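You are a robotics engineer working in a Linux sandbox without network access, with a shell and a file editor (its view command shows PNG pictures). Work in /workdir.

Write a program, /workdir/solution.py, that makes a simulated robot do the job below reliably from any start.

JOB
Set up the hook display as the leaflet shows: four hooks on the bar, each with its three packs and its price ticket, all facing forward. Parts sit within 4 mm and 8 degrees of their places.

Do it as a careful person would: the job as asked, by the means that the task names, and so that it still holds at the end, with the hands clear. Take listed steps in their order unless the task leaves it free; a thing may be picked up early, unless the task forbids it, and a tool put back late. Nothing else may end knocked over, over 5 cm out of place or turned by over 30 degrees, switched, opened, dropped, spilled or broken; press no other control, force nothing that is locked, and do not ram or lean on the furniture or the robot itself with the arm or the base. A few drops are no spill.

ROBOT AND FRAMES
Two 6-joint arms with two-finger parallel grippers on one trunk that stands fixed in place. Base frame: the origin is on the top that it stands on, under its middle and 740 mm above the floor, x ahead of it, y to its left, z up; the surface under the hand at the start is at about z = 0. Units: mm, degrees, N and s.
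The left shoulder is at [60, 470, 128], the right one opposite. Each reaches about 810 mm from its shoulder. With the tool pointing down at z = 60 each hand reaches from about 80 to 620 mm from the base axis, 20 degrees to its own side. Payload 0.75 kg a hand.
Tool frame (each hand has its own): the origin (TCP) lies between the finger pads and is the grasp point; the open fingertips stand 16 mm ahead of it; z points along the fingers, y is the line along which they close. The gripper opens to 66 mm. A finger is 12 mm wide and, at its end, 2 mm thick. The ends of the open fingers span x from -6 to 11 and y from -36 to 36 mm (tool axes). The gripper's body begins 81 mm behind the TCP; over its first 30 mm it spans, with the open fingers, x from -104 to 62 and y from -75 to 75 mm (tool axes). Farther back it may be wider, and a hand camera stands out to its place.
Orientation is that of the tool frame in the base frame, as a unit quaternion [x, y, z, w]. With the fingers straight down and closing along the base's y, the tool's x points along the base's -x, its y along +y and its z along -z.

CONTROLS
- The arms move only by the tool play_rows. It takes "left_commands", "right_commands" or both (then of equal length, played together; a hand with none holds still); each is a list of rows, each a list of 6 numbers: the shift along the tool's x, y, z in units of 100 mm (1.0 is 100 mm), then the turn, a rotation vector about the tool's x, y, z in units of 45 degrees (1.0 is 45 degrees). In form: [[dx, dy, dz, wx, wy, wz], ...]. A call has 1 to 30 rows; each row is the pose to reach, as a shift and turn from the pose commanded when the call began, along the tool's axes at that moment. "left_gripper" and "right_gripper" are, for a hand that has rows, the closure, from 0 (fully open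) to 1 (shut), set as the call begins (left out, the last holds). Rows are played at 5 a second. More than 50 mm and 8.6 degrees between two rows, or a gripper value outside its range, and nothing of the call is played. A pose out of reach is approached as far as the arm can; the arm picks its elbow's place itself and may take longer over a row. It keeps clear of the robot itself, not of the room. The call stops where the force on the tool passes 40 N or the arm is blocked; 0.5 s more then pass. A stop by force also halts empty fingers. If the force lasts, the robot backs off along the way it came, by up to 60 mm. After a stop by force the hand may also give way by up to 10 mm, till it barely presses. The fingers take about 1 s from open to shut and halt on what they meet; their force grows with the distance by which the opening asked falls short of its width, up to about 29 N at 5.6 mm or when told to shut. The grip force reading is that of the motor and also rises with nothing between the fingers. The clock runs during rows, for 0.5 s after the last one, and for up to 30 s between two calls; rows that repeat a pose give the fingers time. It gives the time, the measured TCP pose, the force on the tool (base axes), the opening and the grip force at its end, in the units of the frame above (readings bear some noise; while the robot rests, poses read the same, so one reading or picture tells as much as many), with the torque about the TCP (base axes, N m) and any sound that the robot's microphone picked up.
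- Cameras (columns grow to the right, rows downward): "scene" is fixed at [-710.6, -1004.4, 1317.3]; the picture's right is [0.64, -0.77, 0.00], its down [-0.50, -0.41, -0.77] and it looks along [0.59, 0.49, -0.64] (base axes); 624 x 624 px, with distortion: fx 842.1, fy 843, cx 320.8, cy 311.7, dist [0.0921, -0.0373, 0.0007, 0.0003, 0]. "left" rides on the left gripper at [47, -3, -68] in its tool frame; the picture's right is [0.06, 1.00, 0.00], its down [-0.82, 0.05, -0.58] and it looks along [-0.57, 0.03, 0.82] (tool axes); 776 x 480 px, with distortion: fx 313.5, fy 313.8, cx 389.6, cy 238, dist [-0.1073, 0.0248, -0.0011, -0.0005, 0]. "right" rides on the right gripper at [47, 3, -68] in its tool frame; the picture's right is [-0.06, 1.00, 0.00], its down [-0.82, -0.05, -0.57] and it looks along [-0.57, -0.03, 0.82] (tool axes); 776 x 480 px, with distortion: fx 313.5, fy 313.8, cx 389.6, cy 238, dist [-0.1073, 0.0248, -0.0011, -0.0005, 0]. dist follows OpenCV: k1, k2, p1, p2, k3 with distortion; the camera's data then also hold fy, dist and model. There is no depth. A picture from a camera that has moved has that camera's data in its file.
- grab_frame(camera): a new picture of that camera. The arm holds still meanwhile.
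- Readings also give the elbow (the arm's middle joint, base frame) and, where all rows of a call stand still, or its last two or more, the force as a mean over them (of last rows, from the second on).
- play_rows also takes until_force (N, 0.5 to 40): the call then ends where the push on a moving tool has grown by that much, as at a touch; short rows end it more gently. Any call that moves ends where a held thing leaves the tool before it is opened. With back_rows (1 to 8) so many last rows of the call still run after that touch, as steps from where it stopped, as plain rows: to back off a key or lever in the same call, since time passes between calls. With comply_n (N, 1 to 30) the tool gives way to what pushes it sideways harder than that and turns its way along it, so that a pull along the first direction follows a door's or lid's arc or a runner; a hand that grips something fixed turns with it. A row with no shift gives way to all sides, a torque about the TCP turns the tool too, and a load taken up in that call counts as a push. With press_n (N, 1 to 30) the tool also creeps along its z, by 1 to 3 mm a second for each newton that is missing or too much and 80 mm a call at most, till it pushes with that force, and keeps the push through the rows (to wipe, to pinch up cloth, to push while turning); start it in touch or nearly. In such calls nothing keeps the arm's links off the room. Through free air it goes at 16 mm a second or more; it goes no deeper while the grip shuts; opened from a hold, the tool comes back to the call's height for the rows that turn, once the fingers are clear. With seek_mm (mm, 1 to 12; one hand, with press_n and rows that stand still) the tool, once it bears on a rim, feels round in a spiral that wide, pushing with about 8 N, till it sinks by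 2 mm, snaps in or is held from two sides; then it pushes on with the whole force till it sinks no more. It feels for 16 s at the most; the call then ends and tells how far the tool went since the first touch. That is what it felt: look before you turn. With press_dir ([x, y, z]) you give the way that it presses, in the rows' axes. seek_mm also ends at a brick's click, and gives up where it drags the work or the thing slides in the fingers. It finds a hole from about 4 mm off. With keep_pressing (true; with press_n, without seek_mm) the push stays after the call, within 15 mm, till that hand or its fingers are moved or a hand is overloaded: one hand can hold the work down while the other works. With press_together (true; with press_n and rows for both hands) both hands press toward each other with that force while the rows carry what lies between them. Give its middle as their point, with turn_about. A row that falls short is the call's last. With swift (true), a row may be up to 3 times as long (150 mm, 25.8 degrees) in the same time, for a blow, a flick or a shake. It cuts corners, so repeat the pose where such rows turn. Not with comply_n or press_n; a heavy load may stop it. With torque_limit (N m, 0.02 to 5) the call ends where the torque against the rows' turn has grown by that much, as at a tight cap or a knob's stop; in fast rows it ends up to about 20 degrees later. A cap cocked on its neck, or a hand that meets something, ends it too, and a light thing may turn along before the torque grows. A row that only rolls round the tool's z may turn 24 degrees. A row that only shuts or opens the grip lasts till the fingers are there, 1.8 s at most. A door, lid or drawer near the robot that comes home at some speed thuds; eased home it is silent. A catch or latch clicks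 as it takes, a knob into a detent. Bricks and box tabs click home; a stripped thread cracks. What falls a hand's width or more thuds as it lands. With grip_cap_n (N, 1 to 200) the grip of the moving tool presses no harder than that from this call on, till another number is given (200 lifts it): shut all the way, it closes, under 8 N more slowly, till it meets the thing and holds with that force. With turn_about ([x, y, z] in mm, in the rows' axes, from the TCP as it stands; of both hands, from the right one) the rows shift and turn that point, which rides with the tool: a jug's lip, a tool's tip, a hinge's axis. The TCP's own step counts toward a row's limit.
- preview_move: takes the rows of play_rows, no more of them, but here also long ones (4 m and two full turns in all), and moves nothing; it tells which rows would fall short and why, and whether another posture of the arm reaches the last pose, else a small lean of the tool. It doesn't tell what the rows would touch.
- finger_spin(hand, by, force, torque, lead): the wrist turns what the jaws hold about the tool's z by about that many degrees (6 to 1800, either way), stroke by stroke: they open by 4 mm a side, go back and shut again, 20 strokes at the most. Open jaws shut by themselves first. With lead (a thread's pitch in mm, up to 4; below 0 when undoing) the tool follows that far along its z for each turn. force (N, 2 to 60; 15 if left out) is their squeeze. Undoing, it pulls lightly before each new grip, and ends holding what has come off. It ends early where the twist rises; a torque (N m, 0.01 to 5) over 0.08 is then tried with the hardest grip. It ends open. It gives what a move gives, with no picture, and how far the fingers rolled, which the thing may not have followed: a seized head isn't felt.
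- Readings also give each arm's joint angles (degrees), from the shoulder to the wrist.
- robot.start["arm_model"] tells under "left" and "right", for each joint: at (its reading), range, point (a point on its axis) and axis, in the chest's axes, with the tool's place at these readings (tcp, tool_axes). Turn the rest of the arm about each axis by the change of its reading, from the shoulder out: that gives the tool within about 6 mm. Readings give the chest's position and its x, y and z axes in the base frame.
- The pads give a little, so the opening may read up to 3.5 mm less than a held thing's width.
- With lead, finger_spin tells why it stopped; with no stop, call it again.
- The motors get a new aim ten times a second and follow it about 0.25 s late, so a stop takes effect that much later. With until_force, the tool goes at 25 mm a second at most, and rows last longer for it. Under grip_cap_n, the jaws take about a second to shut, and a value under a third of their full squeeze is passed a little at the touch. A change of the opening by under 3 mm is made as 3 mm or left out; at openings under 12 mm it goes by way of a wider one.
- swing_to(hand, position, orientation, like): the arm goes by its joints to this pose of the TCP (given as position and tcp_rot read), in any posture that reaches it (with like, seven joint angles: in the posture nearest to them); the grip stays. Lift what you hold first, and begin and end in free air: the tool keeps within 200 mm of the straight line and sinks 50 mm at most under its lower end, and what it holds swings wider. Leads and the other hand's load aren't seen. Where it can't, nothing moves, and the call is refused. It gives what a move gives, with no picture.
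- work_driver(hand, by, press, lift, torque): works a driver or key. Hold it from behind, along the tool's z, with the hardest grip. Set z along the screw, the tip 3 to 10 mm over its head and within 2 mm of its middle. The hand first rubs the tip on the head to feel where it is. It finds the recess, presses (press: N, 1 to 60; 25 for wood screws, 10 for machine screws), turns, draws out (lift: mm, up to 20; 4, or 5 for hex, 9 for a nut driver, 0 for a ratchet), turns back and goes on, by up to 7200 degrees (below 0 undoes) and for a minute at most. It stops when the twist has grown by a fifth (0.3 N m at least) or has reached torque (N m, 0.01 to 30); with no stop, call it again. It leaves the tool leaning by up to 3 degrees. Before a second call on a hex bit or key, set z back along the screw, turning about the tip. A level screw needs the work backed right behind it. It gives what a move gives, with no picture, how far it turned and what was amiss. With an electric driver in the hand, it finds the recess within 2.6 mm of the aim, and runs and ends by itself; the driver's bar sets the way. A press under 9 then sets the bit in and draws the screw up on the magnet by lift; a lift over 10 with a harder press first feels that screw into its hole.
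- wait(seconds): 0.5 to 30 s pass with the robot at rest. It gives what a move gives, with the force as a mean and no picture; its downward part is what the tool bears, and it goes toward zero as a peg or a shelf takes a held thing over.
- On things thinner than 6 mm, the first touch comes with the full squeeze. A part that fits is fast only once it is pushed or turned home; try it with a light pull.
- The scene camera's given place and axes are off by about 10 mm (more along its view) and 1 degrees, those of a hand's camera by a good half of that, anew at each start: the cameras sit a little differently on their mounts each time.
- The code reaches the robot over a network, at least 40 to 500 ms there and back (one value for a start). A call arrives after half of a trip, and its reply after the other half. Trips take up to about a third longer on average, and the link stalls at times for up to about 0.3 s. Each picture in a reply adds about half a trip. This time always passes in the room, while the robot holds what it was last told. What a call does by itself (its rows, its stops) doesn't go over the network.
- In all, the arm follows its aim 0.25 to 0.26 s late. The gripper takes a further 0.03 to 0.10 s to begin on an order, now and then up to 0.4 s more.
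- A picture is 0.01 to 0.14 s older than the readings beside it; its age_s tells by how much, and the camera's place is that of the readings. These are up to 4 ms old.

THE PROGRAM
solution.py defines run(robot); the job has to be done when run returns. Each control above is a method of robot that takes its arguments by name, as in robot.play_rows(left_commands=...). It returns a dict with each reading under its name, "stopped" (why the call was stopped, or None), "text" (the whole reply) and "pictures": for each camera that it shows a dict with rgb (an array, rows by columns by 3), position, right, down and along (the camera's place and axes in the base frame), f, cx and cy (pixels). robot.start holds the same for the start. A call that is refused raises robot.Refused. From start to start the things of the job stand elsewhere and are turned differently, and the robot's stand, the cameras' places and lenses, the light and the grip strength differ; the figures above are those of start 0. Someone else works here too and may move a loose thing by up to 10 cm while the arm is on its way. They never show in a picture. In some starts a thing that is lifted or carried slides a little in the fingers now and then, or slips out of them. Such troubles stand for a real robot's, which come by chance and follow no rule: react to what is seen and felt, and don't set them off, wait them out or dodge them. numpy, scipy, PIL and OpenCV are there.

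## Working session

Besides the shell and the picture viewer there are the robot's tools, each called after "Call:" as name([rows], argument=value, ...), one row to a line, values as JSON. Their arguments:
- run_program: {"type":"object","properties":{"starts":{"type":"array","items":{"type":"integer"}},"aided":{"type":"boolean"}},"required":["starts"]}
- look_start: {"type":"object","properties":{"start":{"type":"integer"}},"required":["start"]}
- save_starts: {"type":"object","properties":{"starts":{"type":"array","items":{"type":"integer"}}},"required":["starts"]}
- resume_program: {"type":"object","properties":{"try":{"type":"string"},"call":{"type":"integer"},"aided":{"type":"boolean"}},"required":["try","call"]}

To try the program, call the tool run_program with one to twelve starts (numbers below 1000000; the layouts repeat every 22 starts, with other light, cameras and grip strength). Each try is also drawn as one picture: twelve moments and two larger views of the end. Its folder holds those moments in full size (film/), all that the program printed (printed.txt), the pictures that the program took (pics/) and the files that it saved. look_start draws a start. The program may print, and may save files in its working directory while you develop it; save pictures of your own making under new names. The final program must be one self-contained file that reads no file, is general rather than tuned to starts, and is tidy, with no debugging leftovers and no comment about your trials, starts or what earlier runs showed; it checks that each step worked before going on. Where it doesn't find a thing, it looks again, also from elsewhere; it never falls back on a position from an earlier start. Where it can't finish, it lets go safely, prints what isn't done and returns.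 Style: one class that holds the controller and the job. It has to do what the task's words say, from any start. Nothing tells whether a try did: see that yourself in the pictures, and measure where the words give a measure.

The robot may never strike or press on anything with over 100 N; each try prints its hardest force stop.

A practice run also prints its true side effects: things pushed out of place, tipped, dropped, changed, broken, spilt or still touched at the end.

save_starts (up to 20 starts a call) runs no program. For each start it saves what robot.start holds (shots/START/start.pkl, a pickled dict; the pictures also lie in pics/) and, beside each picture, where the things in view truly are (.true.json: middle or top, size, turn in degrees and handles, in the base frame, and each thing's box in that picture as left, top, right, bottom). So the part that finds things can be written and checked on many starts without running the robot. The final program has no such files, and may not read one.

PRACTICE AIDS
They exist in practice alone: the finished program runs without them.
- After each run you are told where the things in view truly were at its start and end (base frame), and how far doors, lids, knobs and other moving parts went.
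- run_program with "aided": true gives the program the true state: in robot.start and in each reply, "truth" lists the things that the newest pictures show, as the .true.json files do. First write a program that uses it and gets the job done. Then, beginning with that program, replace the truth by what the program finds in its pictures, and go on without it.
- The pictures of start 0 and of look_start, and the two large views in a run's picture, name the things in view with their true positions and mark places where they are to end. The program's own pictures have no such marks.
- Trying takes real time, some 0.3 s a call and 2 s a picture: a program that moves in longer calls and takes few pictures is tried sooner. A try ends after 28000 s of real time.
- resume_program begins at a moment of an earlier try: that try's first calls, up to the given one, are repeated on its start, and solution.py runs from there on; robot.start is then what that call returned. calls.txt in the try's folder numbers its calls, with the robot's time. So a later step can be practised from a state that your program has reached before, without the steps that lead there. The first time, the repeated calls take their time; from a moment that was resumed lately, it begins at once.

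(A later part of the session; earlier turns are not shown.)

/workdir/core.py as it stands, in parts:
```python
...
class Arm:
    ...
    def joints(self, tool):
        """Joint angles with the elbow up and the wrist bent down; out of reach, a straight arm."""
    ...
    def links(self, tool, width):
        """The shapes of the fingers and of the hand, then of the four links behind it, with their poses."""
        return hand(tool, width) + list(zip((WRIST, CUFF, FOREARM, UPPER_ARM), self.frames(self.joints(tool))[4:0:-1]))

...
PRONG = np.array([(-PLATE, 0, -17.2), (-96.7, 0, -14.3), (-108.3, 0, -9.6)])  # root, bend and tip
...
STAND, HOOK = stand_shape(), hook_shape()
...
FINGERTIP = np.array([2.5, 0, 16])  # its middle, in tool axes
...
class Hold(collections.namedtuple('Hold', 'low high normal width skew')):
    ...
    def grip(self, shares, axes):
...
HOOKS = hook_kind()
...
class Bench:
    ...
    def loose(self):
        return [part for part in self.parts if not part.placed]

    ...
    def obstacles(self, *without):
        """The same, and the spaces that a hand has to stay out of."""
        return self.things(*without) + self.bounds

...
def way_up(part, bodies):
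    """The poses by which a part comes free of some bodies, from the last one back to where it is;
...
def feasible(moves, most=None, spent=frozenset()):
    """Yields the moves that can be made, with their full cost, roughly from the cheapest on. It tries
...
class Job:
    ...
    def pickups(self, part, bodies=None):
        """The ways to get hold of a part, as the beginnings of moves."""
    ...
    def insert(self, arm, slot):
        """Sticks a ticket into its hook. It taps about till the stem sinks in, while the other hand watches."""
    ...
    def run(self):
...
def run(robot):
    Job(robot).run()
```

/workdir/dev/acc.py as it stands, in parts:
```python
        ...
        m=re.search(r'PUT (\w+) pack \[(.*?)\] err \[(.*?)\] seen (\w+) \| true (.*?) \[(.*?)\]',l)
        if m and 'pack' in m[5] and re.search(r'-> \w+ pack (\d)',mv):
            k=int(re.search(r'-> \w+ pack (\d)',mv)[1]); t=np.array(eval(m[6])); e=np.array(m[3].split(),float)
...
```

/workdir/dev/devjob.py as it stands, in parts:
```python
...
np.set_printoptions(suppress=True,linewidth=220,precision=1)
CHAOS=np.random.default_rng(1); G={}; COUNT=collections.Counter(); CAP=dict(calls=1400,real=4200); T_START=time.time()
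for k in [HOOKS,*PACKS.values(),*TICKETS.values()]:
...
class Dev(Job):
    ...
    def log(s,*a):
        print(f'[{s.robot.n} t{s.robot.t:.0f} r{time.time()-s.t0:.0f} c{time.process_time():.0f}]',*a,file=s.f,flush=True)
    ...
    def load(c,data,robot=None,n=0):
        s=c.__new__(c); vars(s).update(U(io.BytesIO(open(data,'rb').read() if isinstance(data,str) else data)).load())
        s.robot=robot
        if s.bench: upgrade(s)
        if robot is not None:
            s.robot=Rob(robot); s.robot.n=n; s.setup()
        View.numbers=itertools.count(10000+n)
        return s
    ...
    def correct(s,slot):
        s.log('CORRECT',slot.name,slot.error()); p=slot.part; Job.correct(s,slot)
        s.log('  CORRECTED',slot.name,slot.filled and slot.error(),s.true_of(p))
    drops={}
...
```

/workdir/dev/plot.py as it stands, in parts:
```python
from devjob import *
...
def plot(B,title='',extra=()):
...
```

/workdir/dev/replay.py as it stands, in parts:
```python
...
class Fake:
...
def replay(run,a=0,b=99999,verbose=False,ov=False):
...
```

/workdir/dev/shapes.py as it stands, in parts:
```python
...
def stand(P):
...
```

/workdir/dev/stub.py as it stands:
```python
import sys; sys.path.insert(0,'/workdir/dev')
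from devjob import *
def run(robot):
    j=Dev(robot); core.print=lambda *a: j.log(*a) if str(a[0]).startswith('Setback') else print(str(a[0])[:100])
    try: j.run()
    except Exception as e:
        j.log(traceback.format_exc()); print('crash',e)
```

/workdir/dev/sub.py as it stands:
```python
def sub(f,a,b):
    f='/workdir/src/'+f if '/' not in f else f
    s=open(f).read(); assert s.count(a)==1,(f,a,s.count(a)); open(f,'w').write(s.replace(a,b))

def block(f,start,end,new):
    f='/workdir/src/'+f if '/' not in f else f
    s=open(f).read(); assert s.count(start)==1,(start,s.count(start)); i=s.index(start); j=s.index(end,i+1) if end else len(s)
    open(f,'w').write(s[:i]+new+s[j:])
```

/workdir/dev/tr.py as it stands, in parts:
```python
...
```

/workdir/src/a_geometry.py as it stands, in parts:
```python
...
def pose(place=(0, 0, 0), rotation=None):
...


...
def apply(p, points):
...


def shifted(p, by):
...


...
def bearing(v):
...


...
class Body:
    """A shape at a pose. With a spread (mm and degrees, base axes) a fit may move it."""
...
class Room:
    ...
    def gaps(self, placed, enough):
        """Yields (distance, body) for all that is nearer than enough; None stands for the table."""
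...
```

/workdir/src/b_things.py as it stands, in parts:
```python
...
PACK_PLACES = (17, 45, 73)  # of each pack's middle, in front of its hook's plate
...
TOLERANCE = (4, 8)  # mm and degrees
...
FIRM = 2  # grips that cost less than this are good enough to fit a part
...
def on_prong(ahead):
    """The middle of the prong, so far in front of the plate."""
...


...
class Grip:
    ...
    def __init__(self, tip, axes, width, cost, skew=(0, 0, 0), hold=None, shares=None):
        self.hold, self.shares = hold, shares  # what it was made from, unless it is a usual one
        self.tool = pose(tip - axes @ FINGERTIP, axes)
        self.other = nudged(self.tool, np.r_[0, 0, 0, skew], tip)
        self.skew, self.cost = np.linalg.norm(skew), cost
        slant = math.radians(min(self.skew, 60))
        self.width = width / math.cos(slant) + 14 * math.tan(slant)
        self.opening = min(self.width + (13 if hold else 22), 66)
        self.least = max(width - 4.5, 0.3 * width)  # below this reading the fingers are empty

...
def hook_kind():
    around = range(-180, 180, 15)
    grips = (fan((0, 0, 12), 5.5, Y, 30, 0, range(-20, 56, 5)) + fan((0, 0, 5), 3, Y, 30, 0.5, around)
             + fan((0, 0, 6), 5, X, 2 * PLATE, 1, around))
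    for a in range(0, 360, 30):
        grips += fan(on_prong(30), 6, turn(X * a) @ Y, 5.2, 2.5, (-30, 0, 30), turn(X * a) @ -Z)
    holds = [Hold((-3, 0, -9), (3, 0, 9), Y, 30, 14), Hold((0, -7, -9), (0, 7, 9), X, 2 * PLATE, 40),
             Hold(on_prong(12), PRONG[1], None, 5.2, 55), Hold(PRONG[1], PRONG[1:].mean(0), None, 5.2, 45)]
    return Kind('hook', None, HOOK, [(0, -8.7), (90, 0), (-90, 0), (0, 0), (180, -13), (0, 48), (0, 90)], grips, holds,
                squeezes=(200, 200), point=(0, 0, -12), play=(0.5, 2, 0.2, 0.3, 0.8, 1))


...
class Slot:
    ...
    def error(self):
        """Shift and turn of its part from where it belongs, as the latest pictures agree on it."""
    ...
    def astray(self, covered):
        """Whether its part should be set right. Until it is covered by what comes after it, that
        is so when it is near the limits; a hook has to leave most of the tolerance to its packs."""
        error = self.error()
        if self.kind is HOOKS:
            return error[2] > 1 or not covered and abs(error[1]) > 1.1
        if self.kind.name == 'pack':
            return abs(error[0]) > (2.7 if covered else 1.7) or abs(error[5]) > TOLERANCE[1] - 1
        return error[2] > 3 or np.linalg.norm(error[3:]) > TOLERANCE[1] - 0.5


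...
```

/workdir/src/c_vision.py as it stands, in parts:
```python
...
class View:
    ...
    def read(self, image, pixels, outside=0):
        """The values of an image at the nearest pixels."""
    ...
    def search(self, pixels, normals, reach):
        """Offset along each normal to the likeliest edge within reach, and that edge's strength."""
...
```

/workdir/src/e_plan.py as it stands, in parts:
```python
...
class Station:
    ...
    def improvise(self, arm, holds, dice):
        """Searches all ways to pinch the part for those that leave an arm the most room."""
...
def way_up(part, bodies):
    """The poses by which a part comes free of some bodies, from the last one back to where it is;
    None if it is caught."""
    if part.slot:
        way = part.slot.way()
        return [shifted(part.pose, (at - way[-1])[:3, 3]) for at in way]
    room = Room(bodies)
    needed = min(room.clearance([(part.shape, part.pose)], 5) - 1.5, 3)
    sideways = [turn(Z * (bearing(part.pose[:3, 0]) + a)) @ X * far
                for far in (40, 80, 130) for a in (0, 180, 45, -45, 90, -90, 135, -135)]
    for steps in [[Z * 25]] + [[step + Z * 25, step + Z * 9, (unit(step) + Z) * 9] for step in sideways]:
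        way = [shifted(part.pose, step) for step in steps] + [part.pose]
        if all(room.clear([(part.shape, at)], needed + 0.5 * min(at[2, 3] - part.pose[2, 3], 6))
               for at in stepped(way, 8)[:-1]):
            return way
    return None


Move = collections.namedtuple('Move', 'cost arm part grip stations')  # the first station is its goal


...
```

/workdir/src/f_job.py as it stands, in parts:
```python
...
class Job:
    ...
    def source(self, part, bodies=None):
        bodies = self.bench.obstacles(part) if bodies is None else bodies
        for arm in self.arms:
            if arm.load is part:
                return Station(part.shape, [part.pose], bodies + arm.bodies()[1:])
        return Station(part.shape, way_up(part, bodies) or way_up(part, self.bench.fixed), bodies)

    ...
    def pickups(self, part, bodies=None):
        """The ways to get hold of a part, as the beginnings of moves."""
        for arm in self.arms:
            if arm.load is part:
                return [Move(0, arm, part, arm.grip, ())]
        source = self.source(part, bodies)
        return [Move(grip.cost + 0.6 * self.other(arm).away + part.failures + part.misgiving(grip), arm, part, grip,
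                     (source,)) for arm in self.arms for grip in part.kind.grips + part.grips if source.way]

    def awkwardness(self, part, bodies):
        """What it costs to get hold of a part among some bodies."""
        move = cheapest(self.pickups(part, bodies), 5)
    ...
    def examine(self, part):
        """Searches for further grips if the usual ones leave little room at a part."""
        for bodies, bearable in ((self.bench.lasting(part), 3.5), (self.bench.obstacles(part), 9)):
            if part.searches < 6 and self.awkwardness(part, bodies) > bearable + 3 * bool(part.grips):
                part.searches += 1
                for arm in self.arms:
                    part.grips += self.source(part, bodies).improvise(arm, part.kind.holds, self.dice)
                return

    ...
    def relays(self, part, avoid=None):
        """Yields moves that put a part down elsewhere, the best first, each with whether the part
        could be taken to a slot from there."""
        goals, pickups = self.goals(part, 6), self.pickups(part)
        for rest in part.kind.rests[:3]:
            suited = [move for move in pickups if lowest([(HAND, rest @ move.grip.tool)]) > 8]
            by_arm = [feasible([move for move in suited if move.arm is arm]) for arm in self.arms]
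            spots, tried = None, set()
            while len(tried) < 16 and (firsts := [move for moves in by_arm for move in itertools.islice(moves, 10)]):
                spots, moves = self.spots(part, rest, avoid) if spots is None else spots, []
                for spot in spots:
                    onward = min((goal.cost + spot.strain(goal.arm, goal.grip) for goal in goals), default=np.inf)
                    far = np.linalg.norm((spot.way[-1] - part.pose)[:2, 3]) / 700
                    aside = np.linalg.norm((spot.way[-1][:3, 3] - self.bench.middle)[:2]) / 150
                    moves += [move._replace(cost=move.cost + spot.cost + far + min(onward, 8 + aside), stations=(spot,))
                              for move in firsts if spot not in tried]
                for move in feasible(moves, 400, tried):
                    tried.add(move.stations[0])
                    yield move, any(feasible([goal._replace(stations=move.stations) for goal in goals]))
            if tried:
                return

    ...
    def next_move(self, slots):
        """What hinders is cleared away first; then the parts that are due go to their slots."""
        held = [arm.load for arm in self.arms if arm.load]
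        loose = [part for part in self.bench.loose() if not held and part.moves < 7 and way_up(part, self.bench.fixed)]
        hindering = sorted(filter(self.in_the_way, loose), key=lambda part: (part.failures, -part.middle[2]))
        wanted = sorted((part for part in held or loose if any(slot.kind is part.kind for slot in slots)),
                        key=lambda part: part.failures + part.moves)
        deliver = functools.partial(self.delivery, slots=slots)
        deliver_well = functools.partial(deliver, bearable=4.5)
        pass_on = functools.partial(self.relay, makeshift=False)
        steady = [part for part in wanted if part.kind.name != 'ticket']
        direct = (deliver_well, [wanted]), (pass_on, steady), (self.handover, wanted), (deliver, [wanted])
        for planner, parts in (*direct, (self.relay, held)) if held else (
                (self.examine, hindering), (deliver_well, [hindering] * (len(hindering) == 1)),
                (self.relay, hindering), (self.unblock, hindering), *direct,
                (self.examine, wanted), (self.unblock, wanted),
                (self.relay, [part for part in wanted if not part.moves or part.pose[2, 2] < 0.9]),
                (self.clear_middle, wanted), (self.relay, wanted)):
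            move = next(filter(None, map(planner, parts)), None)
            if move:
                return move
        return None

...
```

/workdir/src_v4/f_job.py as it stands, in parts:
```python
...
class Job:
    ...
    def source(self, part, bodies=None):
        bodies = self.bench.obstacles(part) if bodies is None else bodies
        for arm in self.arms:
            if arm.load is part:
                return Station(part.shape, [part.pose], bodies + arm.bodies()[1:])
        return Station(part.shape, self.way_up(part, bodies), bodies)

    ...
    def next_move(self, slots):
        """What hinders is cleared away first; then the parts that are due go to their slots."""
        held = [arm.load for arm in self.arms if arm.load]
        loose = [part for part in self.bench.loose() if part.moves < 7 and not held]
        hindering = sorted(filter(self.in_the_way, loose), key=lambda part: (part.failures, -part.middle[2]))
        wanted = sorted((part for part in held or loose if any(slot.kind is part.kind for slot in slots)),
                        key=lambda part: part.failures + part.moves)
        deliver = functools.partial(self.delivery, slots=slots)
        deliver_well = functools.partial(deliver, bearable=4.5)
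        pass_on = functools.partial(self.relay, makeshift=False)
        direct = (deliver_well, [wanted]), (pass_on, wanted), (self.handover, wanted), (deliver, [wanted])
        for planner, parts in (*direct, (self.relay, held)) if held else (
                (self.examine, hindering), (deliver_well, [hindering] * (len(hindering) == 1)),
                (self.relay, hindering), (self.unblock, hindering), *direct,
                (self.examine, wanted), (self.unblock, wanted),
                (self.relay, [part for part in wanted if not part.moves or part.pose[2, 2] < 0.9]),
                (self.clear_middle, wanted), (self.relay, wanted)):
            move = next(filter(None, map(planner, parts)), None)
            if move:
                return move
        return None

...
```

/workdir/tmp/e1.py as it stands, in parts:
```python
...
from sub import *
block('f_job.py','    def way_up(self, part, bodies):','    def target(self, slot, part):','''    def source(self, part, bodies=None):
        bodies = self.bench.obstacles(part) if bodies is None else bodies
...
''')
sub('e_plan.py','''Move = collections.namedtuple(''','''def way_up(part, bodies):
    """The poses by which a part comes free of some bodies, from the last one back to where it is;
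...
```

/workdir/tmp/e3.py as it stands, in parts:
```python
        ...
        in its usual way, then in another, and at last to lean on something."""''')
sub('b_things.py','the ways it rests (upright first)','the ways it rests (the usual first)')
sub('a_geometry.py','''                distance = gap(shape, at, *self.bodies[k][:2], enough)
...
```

```bash
cd /workdir && python - <<'E'
import sys; sys.path.insert(0,'dev')
from sub import *
sub('b_things.py','self.opening = min(self.width + (13 if hold else 22), 66)','self.opening = min(self.width + (22 if cost < FIRM else 13), 66)')
import re,glob,collections,numpy as np
D=collections.defaultdict(list)
for f in sorted(glob.glob('runs/026*/log.txt')):
    last=None
    for l in open(f):
        if 'MOVE' in l: m=re.search(r'-> \w+ pack (\d)',l); last=m and m[1]
        if ' PUT ' in l and last: D[last].append(float(re.search(r'err \[\s*(\S+)',l)[1]))
        if 'CORRECTED' in l and 'pack' in l: D['c'+re.search(r'pack (\d)',l)[1]].append(float(re.search(r'pack \d \[\s*(\S+)',l)[1]))
for k in sorted(D): print(k,len(D[k]),np.round(np.mean(D[k]),2),np.round(np.std(D[k]),2),np.sort(D[k]))
E
dev/build.sh; python dev/tr.py 026_start1 | tail -30 | cut -c1-150
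```

```text
1 24 0.32 0.81 [-1.4 -1.  -0.8 -0.6 -0.3 -0.3 -0.3  0.1  0.2  0.2  0.2  0.3  0.6  0.6
  0.6  0.6  0.7  0.7  0.8  0.8  1.   1.1  1.3  2.5]
2 23 -0.13 0.82 [-1.6 -1.5 -1.4 -1.2 -1.2 -0.6 -0.5 -0.4 -0.4 -0.2 -0.1 -0.  -0.   0.2
  0.2  0.3  0.3  0.5  0.8  0.8  0.9  1.   1.2]
3 24 -0.22 0.99 [-2.1 -2.1 -1.7 -1.4 -1.3 -1.  -1.  -0.7 -0.6 -0.5 -0.4 -0.   0.   0.2
  0.3  0.4  0.5  0.6  0.7  0.7  0.7  1.1  1.1  1.2]
c1 2 -0.15 0.85 [-1.   0.7]
c2 4 -1.0 0.61 [-1.7 -1.5 -0.5 -0.3]
c3 9 -1.46 0.56 [-2.2 -2.  -2.  -1.7 -1.5 -1.4 -1.1 -0.6 -0.6]
461 display hook [334  79 198]@454 [ 0  1 -2] yaw 0 tilt 2
777 scourer pack [303 169 147]@773 [0 0 3] yaw 0 tilt 0
782 scourer pack [303 169 150]@777 [-1  0 -3] yaw 0 tilt 0
789 scourer pack [302 169 147]@785 [1 1 3] yaw 0 tilt 1
793 scourer pack [303 170 150]@789 [ 0 -1 -3] yaw 0 tilt 0
800 rim block pa [304  80 137]@796 [-1  0  2] yaw 0 tilt 2
804 rim block pa [303  80 139]@800 [-1  0 -2] yaw 0 tilt 0
811 rim block pa [302  80 137]@807 [1 0 2] yaw 0 tilt 0
815 rim block pa [303  80 139]@811 [-1  0 -2] yaw 0 tilt 0
```

```bash
cd /workdir && python - <<'E'
import sys; sys.path.insert(0,'dev')
from sub import *
sub('b_things.py','''            return abs(error[0]) > (2.7 if covered else 1.7) or abs(error[5]) > TOLERANCE[1] - 1
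''','''            foremost = self.place[0] <= on_prong(PACK_PLACES[-1])[0]
            return abs(error[0]) > (2.7 if covered or foremost else 1.7) or abs(error[5]) > TOLERANCE[1] - 1
''')
E
dev/build.sh; cp dev/stub.py solution.py; timeout 570 dev/par.sh dev/dry.py 9 18; for l in 9 18; do grep -E "MOVE|SETBACK" tmp/dry$l.txt | sed -E 's/ +/ /g' | cut -c1-150 | tail -12; done
```

```text
9 moves 9 rows 1361 looks 51 cpu 96 undone ['hook 3', 'green pack 1', 'blue pack 1'] parts 20
18 moves 31 rows 5199 looks 189 cpu 110 undone [] parts 20
[c21] MOVE right red pack [304.7 93.1 64.2] -> [231.6 69.5 101.7] cost 1.0 approach [ 0.7 0. -0.7] closing [0. 1. 0.] plan 19.6s
[c23] MOVE right blue pack [395.9 -96.6 60.7] -> [ 231.6 -130.5 91.7] cost 2.7 approach [ 0. 0.7 -0.7] closing [-1. -0. -0.] plan 2.4s
[c28] MOVE left hook [430. 507.1 22.5] -> hook 1 cost 2.9 approach [ 0.2 0. -1. ] closing [-0. -1. -0.] plan 3.8s
[c32] MOVE left hook [672. 197.9 22.9] -> hook 2 cost 3.4 approach [ 0. -0.5 -0.9] closing [1. 0. 0.] plan 3.4s
[c37] MOVE left hook [613. 493.5 23.1] -> [ 60.9 111.6 31.2] cost 3.5 approach [ 0.2 0. -1. ] closing [-0. -1. -0.] plan 4.0s
[c41] MOVE right hook [106.6 94.5 16.7] -> hook 4 cost 2.7 approach [ 0.2 0. -1. ] closing [0. 1. 0.] plan 3.5s
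[c66] MOVE right yellow pack [172.4 -29.6 57.1] -> [ 81.6 -130.5 81.7] cost 1.0 approach [ 0. 0. -1.] closing [-0. -1. -0.] plan 25.0s
[c76] MOVE right red pack [231.6 69.5 67. ] -> [ 156.6 -205.5 101.7] cost 0.8 approach [ 0.3 0. -1. ] closing [0. 1. 0.] plan 8.8s
[c85] MOVE right blue pack [ 231.6 -130.5 62. ] -> [ 81.6 -280.5 91.7] cost 1.0 approach [ 0.3 0. -1. ] closing [0. 1. 0.] plan 8.8s
[c96] NO MOVE for ['hook 3'] missing []
[c94] MOVE right red pack [208.2 32.6 67. ] -> red pack 2 cost 1.1 approach [ 0.3 0. -1. ] closing [-0. -1. -0.] plan 0.5s
[c97] MOVE left green pack [108.2 57.6 52. ] -> green pack 3 cost 1.6 approach [ 0.3 0. -1. ] closing [0. 1. 0.] plan 2.3s
[c98] MOVE left blue pack [269.9 240.7 61.6] -> blue pack 3 cost 3.4 approach [ 0.7 0. -0.7] closing [-0. -1. -0.] plan 0.3s
[c99] MOVE left yellow pack [260.2 154.5 56.6] -> [208.2 82.6 81.7] cost 0.8 approach [ 0.3 0. -1. ] closing [0. 1. 0.] plan 0.8s
[c100] MOVE right yellow pack [208.2 82.6 57. ] -> yellow pack 3 cost 1.1 approach [ 0.3 0. -1. ] closing [-0. -1. -0.] plan 0.4s
[c102] MOVE left red pack [658.3 264.1 66.9] -> [233.2 32.6 101.7] cost 3.1 approach [ 0. -0.5 -0.9] closing [1. 0. 0.] plan 0.6s
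[c103] MOVE right red pack [233.2 32.6 67. ] -> red pack 3 cost 1.1 approach [ 0.3 0. -1. ] closing [-0. -1. -0.] plan 0.5s
[c104] MOVE right yellow ticket [ 471.1 -430.2 27.1] -> yellow ticket cost 0.3 approach [ 0. 0.2 -1. ] closing [1. 0. 0.] plan 0.3s
[c105] MOVE right red ticket [ 471. -526.4 26.9] -> red ticket cost 1.1 approach [ 0. 0.3 -0.9] closing [1. 0. 0.] plan 0.3s
[c106] MOVE right blue ticket [ 415. -430. 27.2] -> blue ticket cost 1.3 approach [ 0. 0.5 -0.9] closing [1. 0. 0.] plan 0.3s
[c109] MOVE right green ticket [ 414.9 -526.2 27.1] -> [229.1 -9.7 219.4] HANDOVER cost 3.6 approach [ 0. 0.3 -0.9] closing [1. 0. 0.] plan 1.6s
[c110] MOVE left green ticket [228.9 -11.2 229.3] -> green ticket cost 0.0 approach [ 0. -0.6 -0.8] closing [1. 0. 0.] plan 0.0s
```

```bash
cd /workdir && cat > tmp/t3.py <<'E'
import sys; sys.path.insert(0,'dev')
from devjob import *
import replay
from plot import plot
s=Dev.load('tmp/dry_last9.pkl'); s.robot=replay.Fake(); B=s.bench
p=[p for p in B.loose() if p.kind is HOOKS][0]
print(B.origin,p.pose[:3,3]-B.origin,apply(p.pose,PRONG)-B.origin,bearing(p.pose[:3,0]),p.searches,len(p.grips))
print([ (a-p.pose)[:3,3] for a in way_up(p,B.obstacles(p))])
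ms=list(feasible(s.pickups(p)))
for m in ms: 
    t=p.pose@m.grip.tool; print(m.arm.name,round(m.cost,1),apply(m.grip.tool,FINGERTIP),t[:3,2].round(2),t[:3,1].round(2),round(m.grip.skew),m.arm.joints(t))
cv2.imwrite('tmp/m.png',plot(B,'',[Body(*l) for l in ms[0].arm.links(p.pose@ms[0].grip.tool,20)]))
E
python tmp/t3.py
```

```text
[436.6 -25.5  -0. ] [ 35.1 -19.5  26.3] [[ 40.8 -25.4   9.1]
 [102.9 -88.4  12.2]
 [111.1 -96.6  16.9]] 134.57940620642708 2 12
[array([ 0.,  0., 25.]), array([0., 0., 0.])]
right 5.7 [-102.1   -0.6  -15.9] [ 0.   0.2 -1. ] [-0.9 -0.5 -0.1] 16 [ 33.5  63.1  35.2   8.1  74.1 -86.8]
right 5.8 [-101.2   -0.6  -16.2] [ 0.   0.2 -1. ] [-0.9 -0.4 -0.1] 18 [ 33.6  63.5  34.6   8.1  74.7 -84.9]
right 6.3 [-102.1   -0.6  -15.9] [ 0.   0.2 -1. ] [-0.9 -0.3 -0.1] 26 [ 33.5  64.3  32.7   8.   76.2 -76.7]
right 6.6 [-101.5   -0.8  -16. ] [ 0.   0.2 -1. ] [-1.  -0.1 -0.1] 41 [ 32.8  61.6  38.5  10.6  70.8 -63.9]
right 6.1 [-101.9   -0.9  -15.8] [ 0.   0.3 -1. ] [1.  0.  0.1] 43 [ 31.9  60.3  41.4  12.1  68.7 116.9]
```

View /workdir/tmp/m.png

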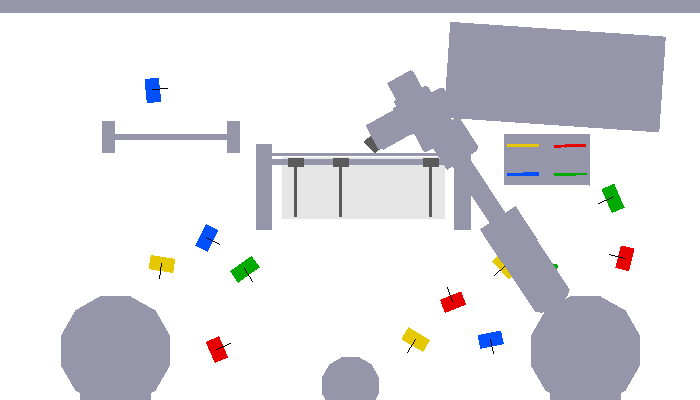

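```bash
cd /workdir && python - <<'E'
import sys; sys.path.insert(0,'dev')
from sub import *
sub('f_job.py','for rest in part.kind.rests[:3]:','for rest in part.kind.rests[:4]:')
sub('b_things.py','[(0, -8.7), (90, 0), (-90, 0), (0, 0), ','[(0, -8.7), (0, 0), (90, 0), (-90, 0), ')
E
dev/build.sh; timeout 570 dev/par.sh dev/dry.py 9 3; for l in 9 3; do grep -E "MOVE|SETBACK" tmp/dry$l.txt | sed -E 's/ +/ /g' | cut -c1-150 | head -12; done
```

```text
Setback: the right arm finds no clear route.
Setback: the right arm finds no clear route.
9 moves 27 rows 4062 looks 153 cpu 99 undone ['green ticket', 'red ticket'] parts 20
3 moves 7 rows 1100 looks 41 cpu 28 undone ['hook 3', 'green pack 1', 'blue pack 1'] parts 20
[c21] MOVE right red pack [304.7 93.1 64.2] -> [231.6 69.5 101.7] cost 1.0 approach [ 0.7 0. -0.7] closing [0. 1. 0.] plan 20.3s
[c24] MOVE right blue pack [395.9 -96.6 60.7] -> [ 231.6 -130.5 91.7] cost 2.7 approach [ 0. 0.7 -0.7] closing [-1. -0. -0.] plan 2.4s
[c28] MOVE right hook [507.2 -81. 19.4] -> [ 157.2 -205.3 30. ] cost 7.6 approach [ 0. -0.2 -1. ] closing [ 0.6 -0.8 0.2] plan 3.5s
[c45] SETBACK the right arm finds no clear route
[c47] MOVE right hook [ 492.1 -109.8 37.1] -> [ 175.8 -206. 30. ] cost 2.4 approach [ 0.1 -0.2 -1. ] closing [-0. -1. 0.2] plan 1.8s
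[c59] SETBACK the right arm finds no clear route
[c61] MOVE right hook [ 492.1 -109.8 37.1] -> [ 154. -163.1 30. ] cost 2.5 approach [ 0.1 -0.2 -1. ] closing [-0. -1. 0.2] plan 1.8s
[c70] MOVE left hook [430. 507.1 22.5] -> hook 1 cost 2.9 approach [ 0.2 0. -1. ] closing [-0. -1. -0.] plan 0.5s
[c71] MOVE left hook [672. 197.9 22.9] -> hook 2 cost 3.4 approach [ 0. -0.5 -0.9] closing [1. 0. 0.] plan 0.5s
[c72] MOVE right hook [ 106.6 -180.5 23. ] -> hook 4 cost 4.6 approach [ 0.1 0. -1. ] closing [0. 1. 0.] plan 0.4s
[c74] MOVE left hook [613. 493.5 23.1] -> [143.1 152. 31.2] cost 4.2 approach [ 0.2 0. -1. ] closing [-0. -1. -0.] plan 0.9s
[c75] MOVE right hook [106.7 119.5 16.7] -> hook 3 cost 3.2 approach [ 0.5 0. -0.9] closing [0. 1. 0.] plan 0.7s
[c19] MOVE right red pack [359.4 -97.5 64.6] -> [208.4 -48.9 101.7] cost 1.4 approach [ 0.3 0. -1. ] closing [-0. -1. -0.] plan 17.8s
[c21] MOVE left blue pack [644.4 91. 60.4] -> [358.4 451.1 91.7] cost 4.1 approach [ 0. -0.7 -0.7] closing [1. 0. 0.] plan 1.6s
[c23] MOVE right blue pack [ 299.9 -116.2 60.3] -> [108.4 -98.9 91.7] cost 1.3 approach [ 0.3 0. -1. ] closing [0. 1. 0.] plan 1.5s
[c24] MOVE right hook [293.1 62.8 17.7] -> hook 4 cost 2.2 approach [ 0.1 0. -1. ] closing [-0. -1. -0.] plan 0.7s
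[c25] MOVE left hook [380.9 351.4 21.1] -> hook 1 cost 2.7 approach [ 0.2 0. -1. ] closing [0. 1. 0.] plan 0.3s
[c27] MOVE left hook [632.7 403.6 13.5] -> [406.8 544.4 31.2] cost 4.3 approach [ 0. 0. -1.] closing [0. 1. 0.] plan 1.0s
[c27] MOVE left hook [358.4 551.1 16.7] -> hook 2 cost 3.2 approach [ 0.7 0. -0.7] closing [0. 1. 0.] plan 0.4s
[c28] NO MOVE for ['hook 3'] missing []
```

```bash
cd /workdir && python - <<'E'
import sys; sys.path.insert(0,'dev')
from sub import *
sub('e_plan.py','''            return way
    return None


Move''','''            return way
    way = [shifted(part.pose, Z * 25), part.pose]
    return None if any(body.shape is STAND for _, body in room.gaps([(part.shape, way[0])], 0) if body) else way


Move''')
sub('e_plan.py','    None if it is caught."""','    None if it is caught in the stand."""')
sub('f_job.py','way_up(part, bodies) or way_up(part, self.bench.fixed), bodies','way_up(part, bodies), bodies')
sub('f_job.py','''            if part.searches < 6 and self.awkwardness(part, bodies) > bearable + 3 * bool(part.grips):
                part.searches += 1
                for arm in self.arms:
                    part.grips += self.source(part, bodies).improvise(arm, part.kind.holds, self.dice)
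''','''            source = self.source(part, bodies)
            if source.way and part.searches < 6 and self.awkwardness(part, bodies) > bearable + 3 * bool(part.grips):
                part.searches += 1
                for arm in self.arms:
                    part.grips += source.improvise(arm, part.kind.holds, self.dice)
''')
sub('f_job.py','if not held and part.moves < 7 and way_up(part, self.bench.fixed)]','if part.moves < 7 and not held]')
E
dev/build.sh; cp dev/stub.py solution.py; timeout 570 dev/par.sh dev/dry.py 9 12
```

```text
Setback: the right arm finds no clear route.
Setback: the right arm finds no clear route.
9 moves 31 rows 4792 looks 179 cpu 104 undone [] parts 20
12 moves 29 rows 4819 looks 179 cpu 80 undone [] parts 20
```

```bash
cd /workdir && sed -i 's/real=4200/real=6600/' dev/devjob.py && cat > dev/fin.py <<'E'
# fin.py run... : final verdict from the log
import sys,re,numpy as np
for r in sys.argv[1:]:
    L=open(r+'/log.txt').read().split('\n'); F=[l for l in L if 'FINAL' in l]
    E=[(np.linalg.norm(np.array(m[1].split(),float).reshape(2,3),axis=1),l.split('FINAL')[1].split('[')[0]) for l in F if (m:=re.search(r'FINAL[^\[]*\[(.*)\]',l))]
    S=[re.sub(r'^\[(\d+).*SETBACK',r'\1',l) for l in L if 'SETBACK' in l]
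    print(r[5:],[l for l in L if l[:1]=='['][-1].split(']')[0][1:],len(E),E and ['%.1f%s'%(lambda e:(e[0][k],e[1]))(max(E,key=lambda e:e[0][k])) for k in (0,1)],'corr',sum('CORRECT ' in l for l in L),'|','; '.join(S)[:420])
E
python dev/fin.py runs/026*
```

```text
026_start1 970 t2149 r2993 c480 20 ['3.5 green pack 3 ', '2.5 red ticket '] corr 9 | 80 a blue pack slipped out of the right hand; 117 a yellow pack slipped out of the left hand; 180 a hook slipped out of the left hand; 202 a hook slipped out of the left hand; 354 the left arm finds no clear route
026_start11 974 t2055 r2775 c343 0 [] corr 3 | 56 a blue pack slid in the left hand; 108 the hand no longer fits at a hook; 295 a red pack slipped out of the right hand; 553 a blue pack slipped out of the right hand; 749 a red ticket does not show clearly; 766 a red ticket slipped out of the right hand
026_start15 706 t1603 r2324 c342 20 ['3.1 yellow pack 3 ', '3.0 red ticket '] corr 1 | 
026_start16 751 t1412 r2078 c234 20 ['3.0 yellow pack 3 ', '2.4 red ticket '] corr 4 | 
026_start19 175 t471 r920 c211 0 [] corr 0 | 150 a hook slipped out of the left hand; 169 the left arm was stopped; 170 the left arm was stopped; 171 the left arm was stopped; 172 the left arm was stopped
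026_start3 122 t321 r800 c228 0 [] corr 0 | 122 the left arm finds no clear route; 122 the left arm finds no clear route; 122 the left arm finds no clear route; 122 the left arm finds no clear route; 122 the left arm finds no clear route
026_start4 880 t1697 r2517 c314 20 ['3.2 green pack 2 ', '3.1 red ticket '] corr 3 | 211 the left arm finds no clear route; 235 the hook cannot be put down as it is held; 336 a blue pack slipped out of the right hand; 586 a blue pack slid in the left hand
026_start7 762 t1384 r2068 c247 20 ['3.0 yellow pack 3 ', '3.0 blue ticket '] corr 4 | 
```

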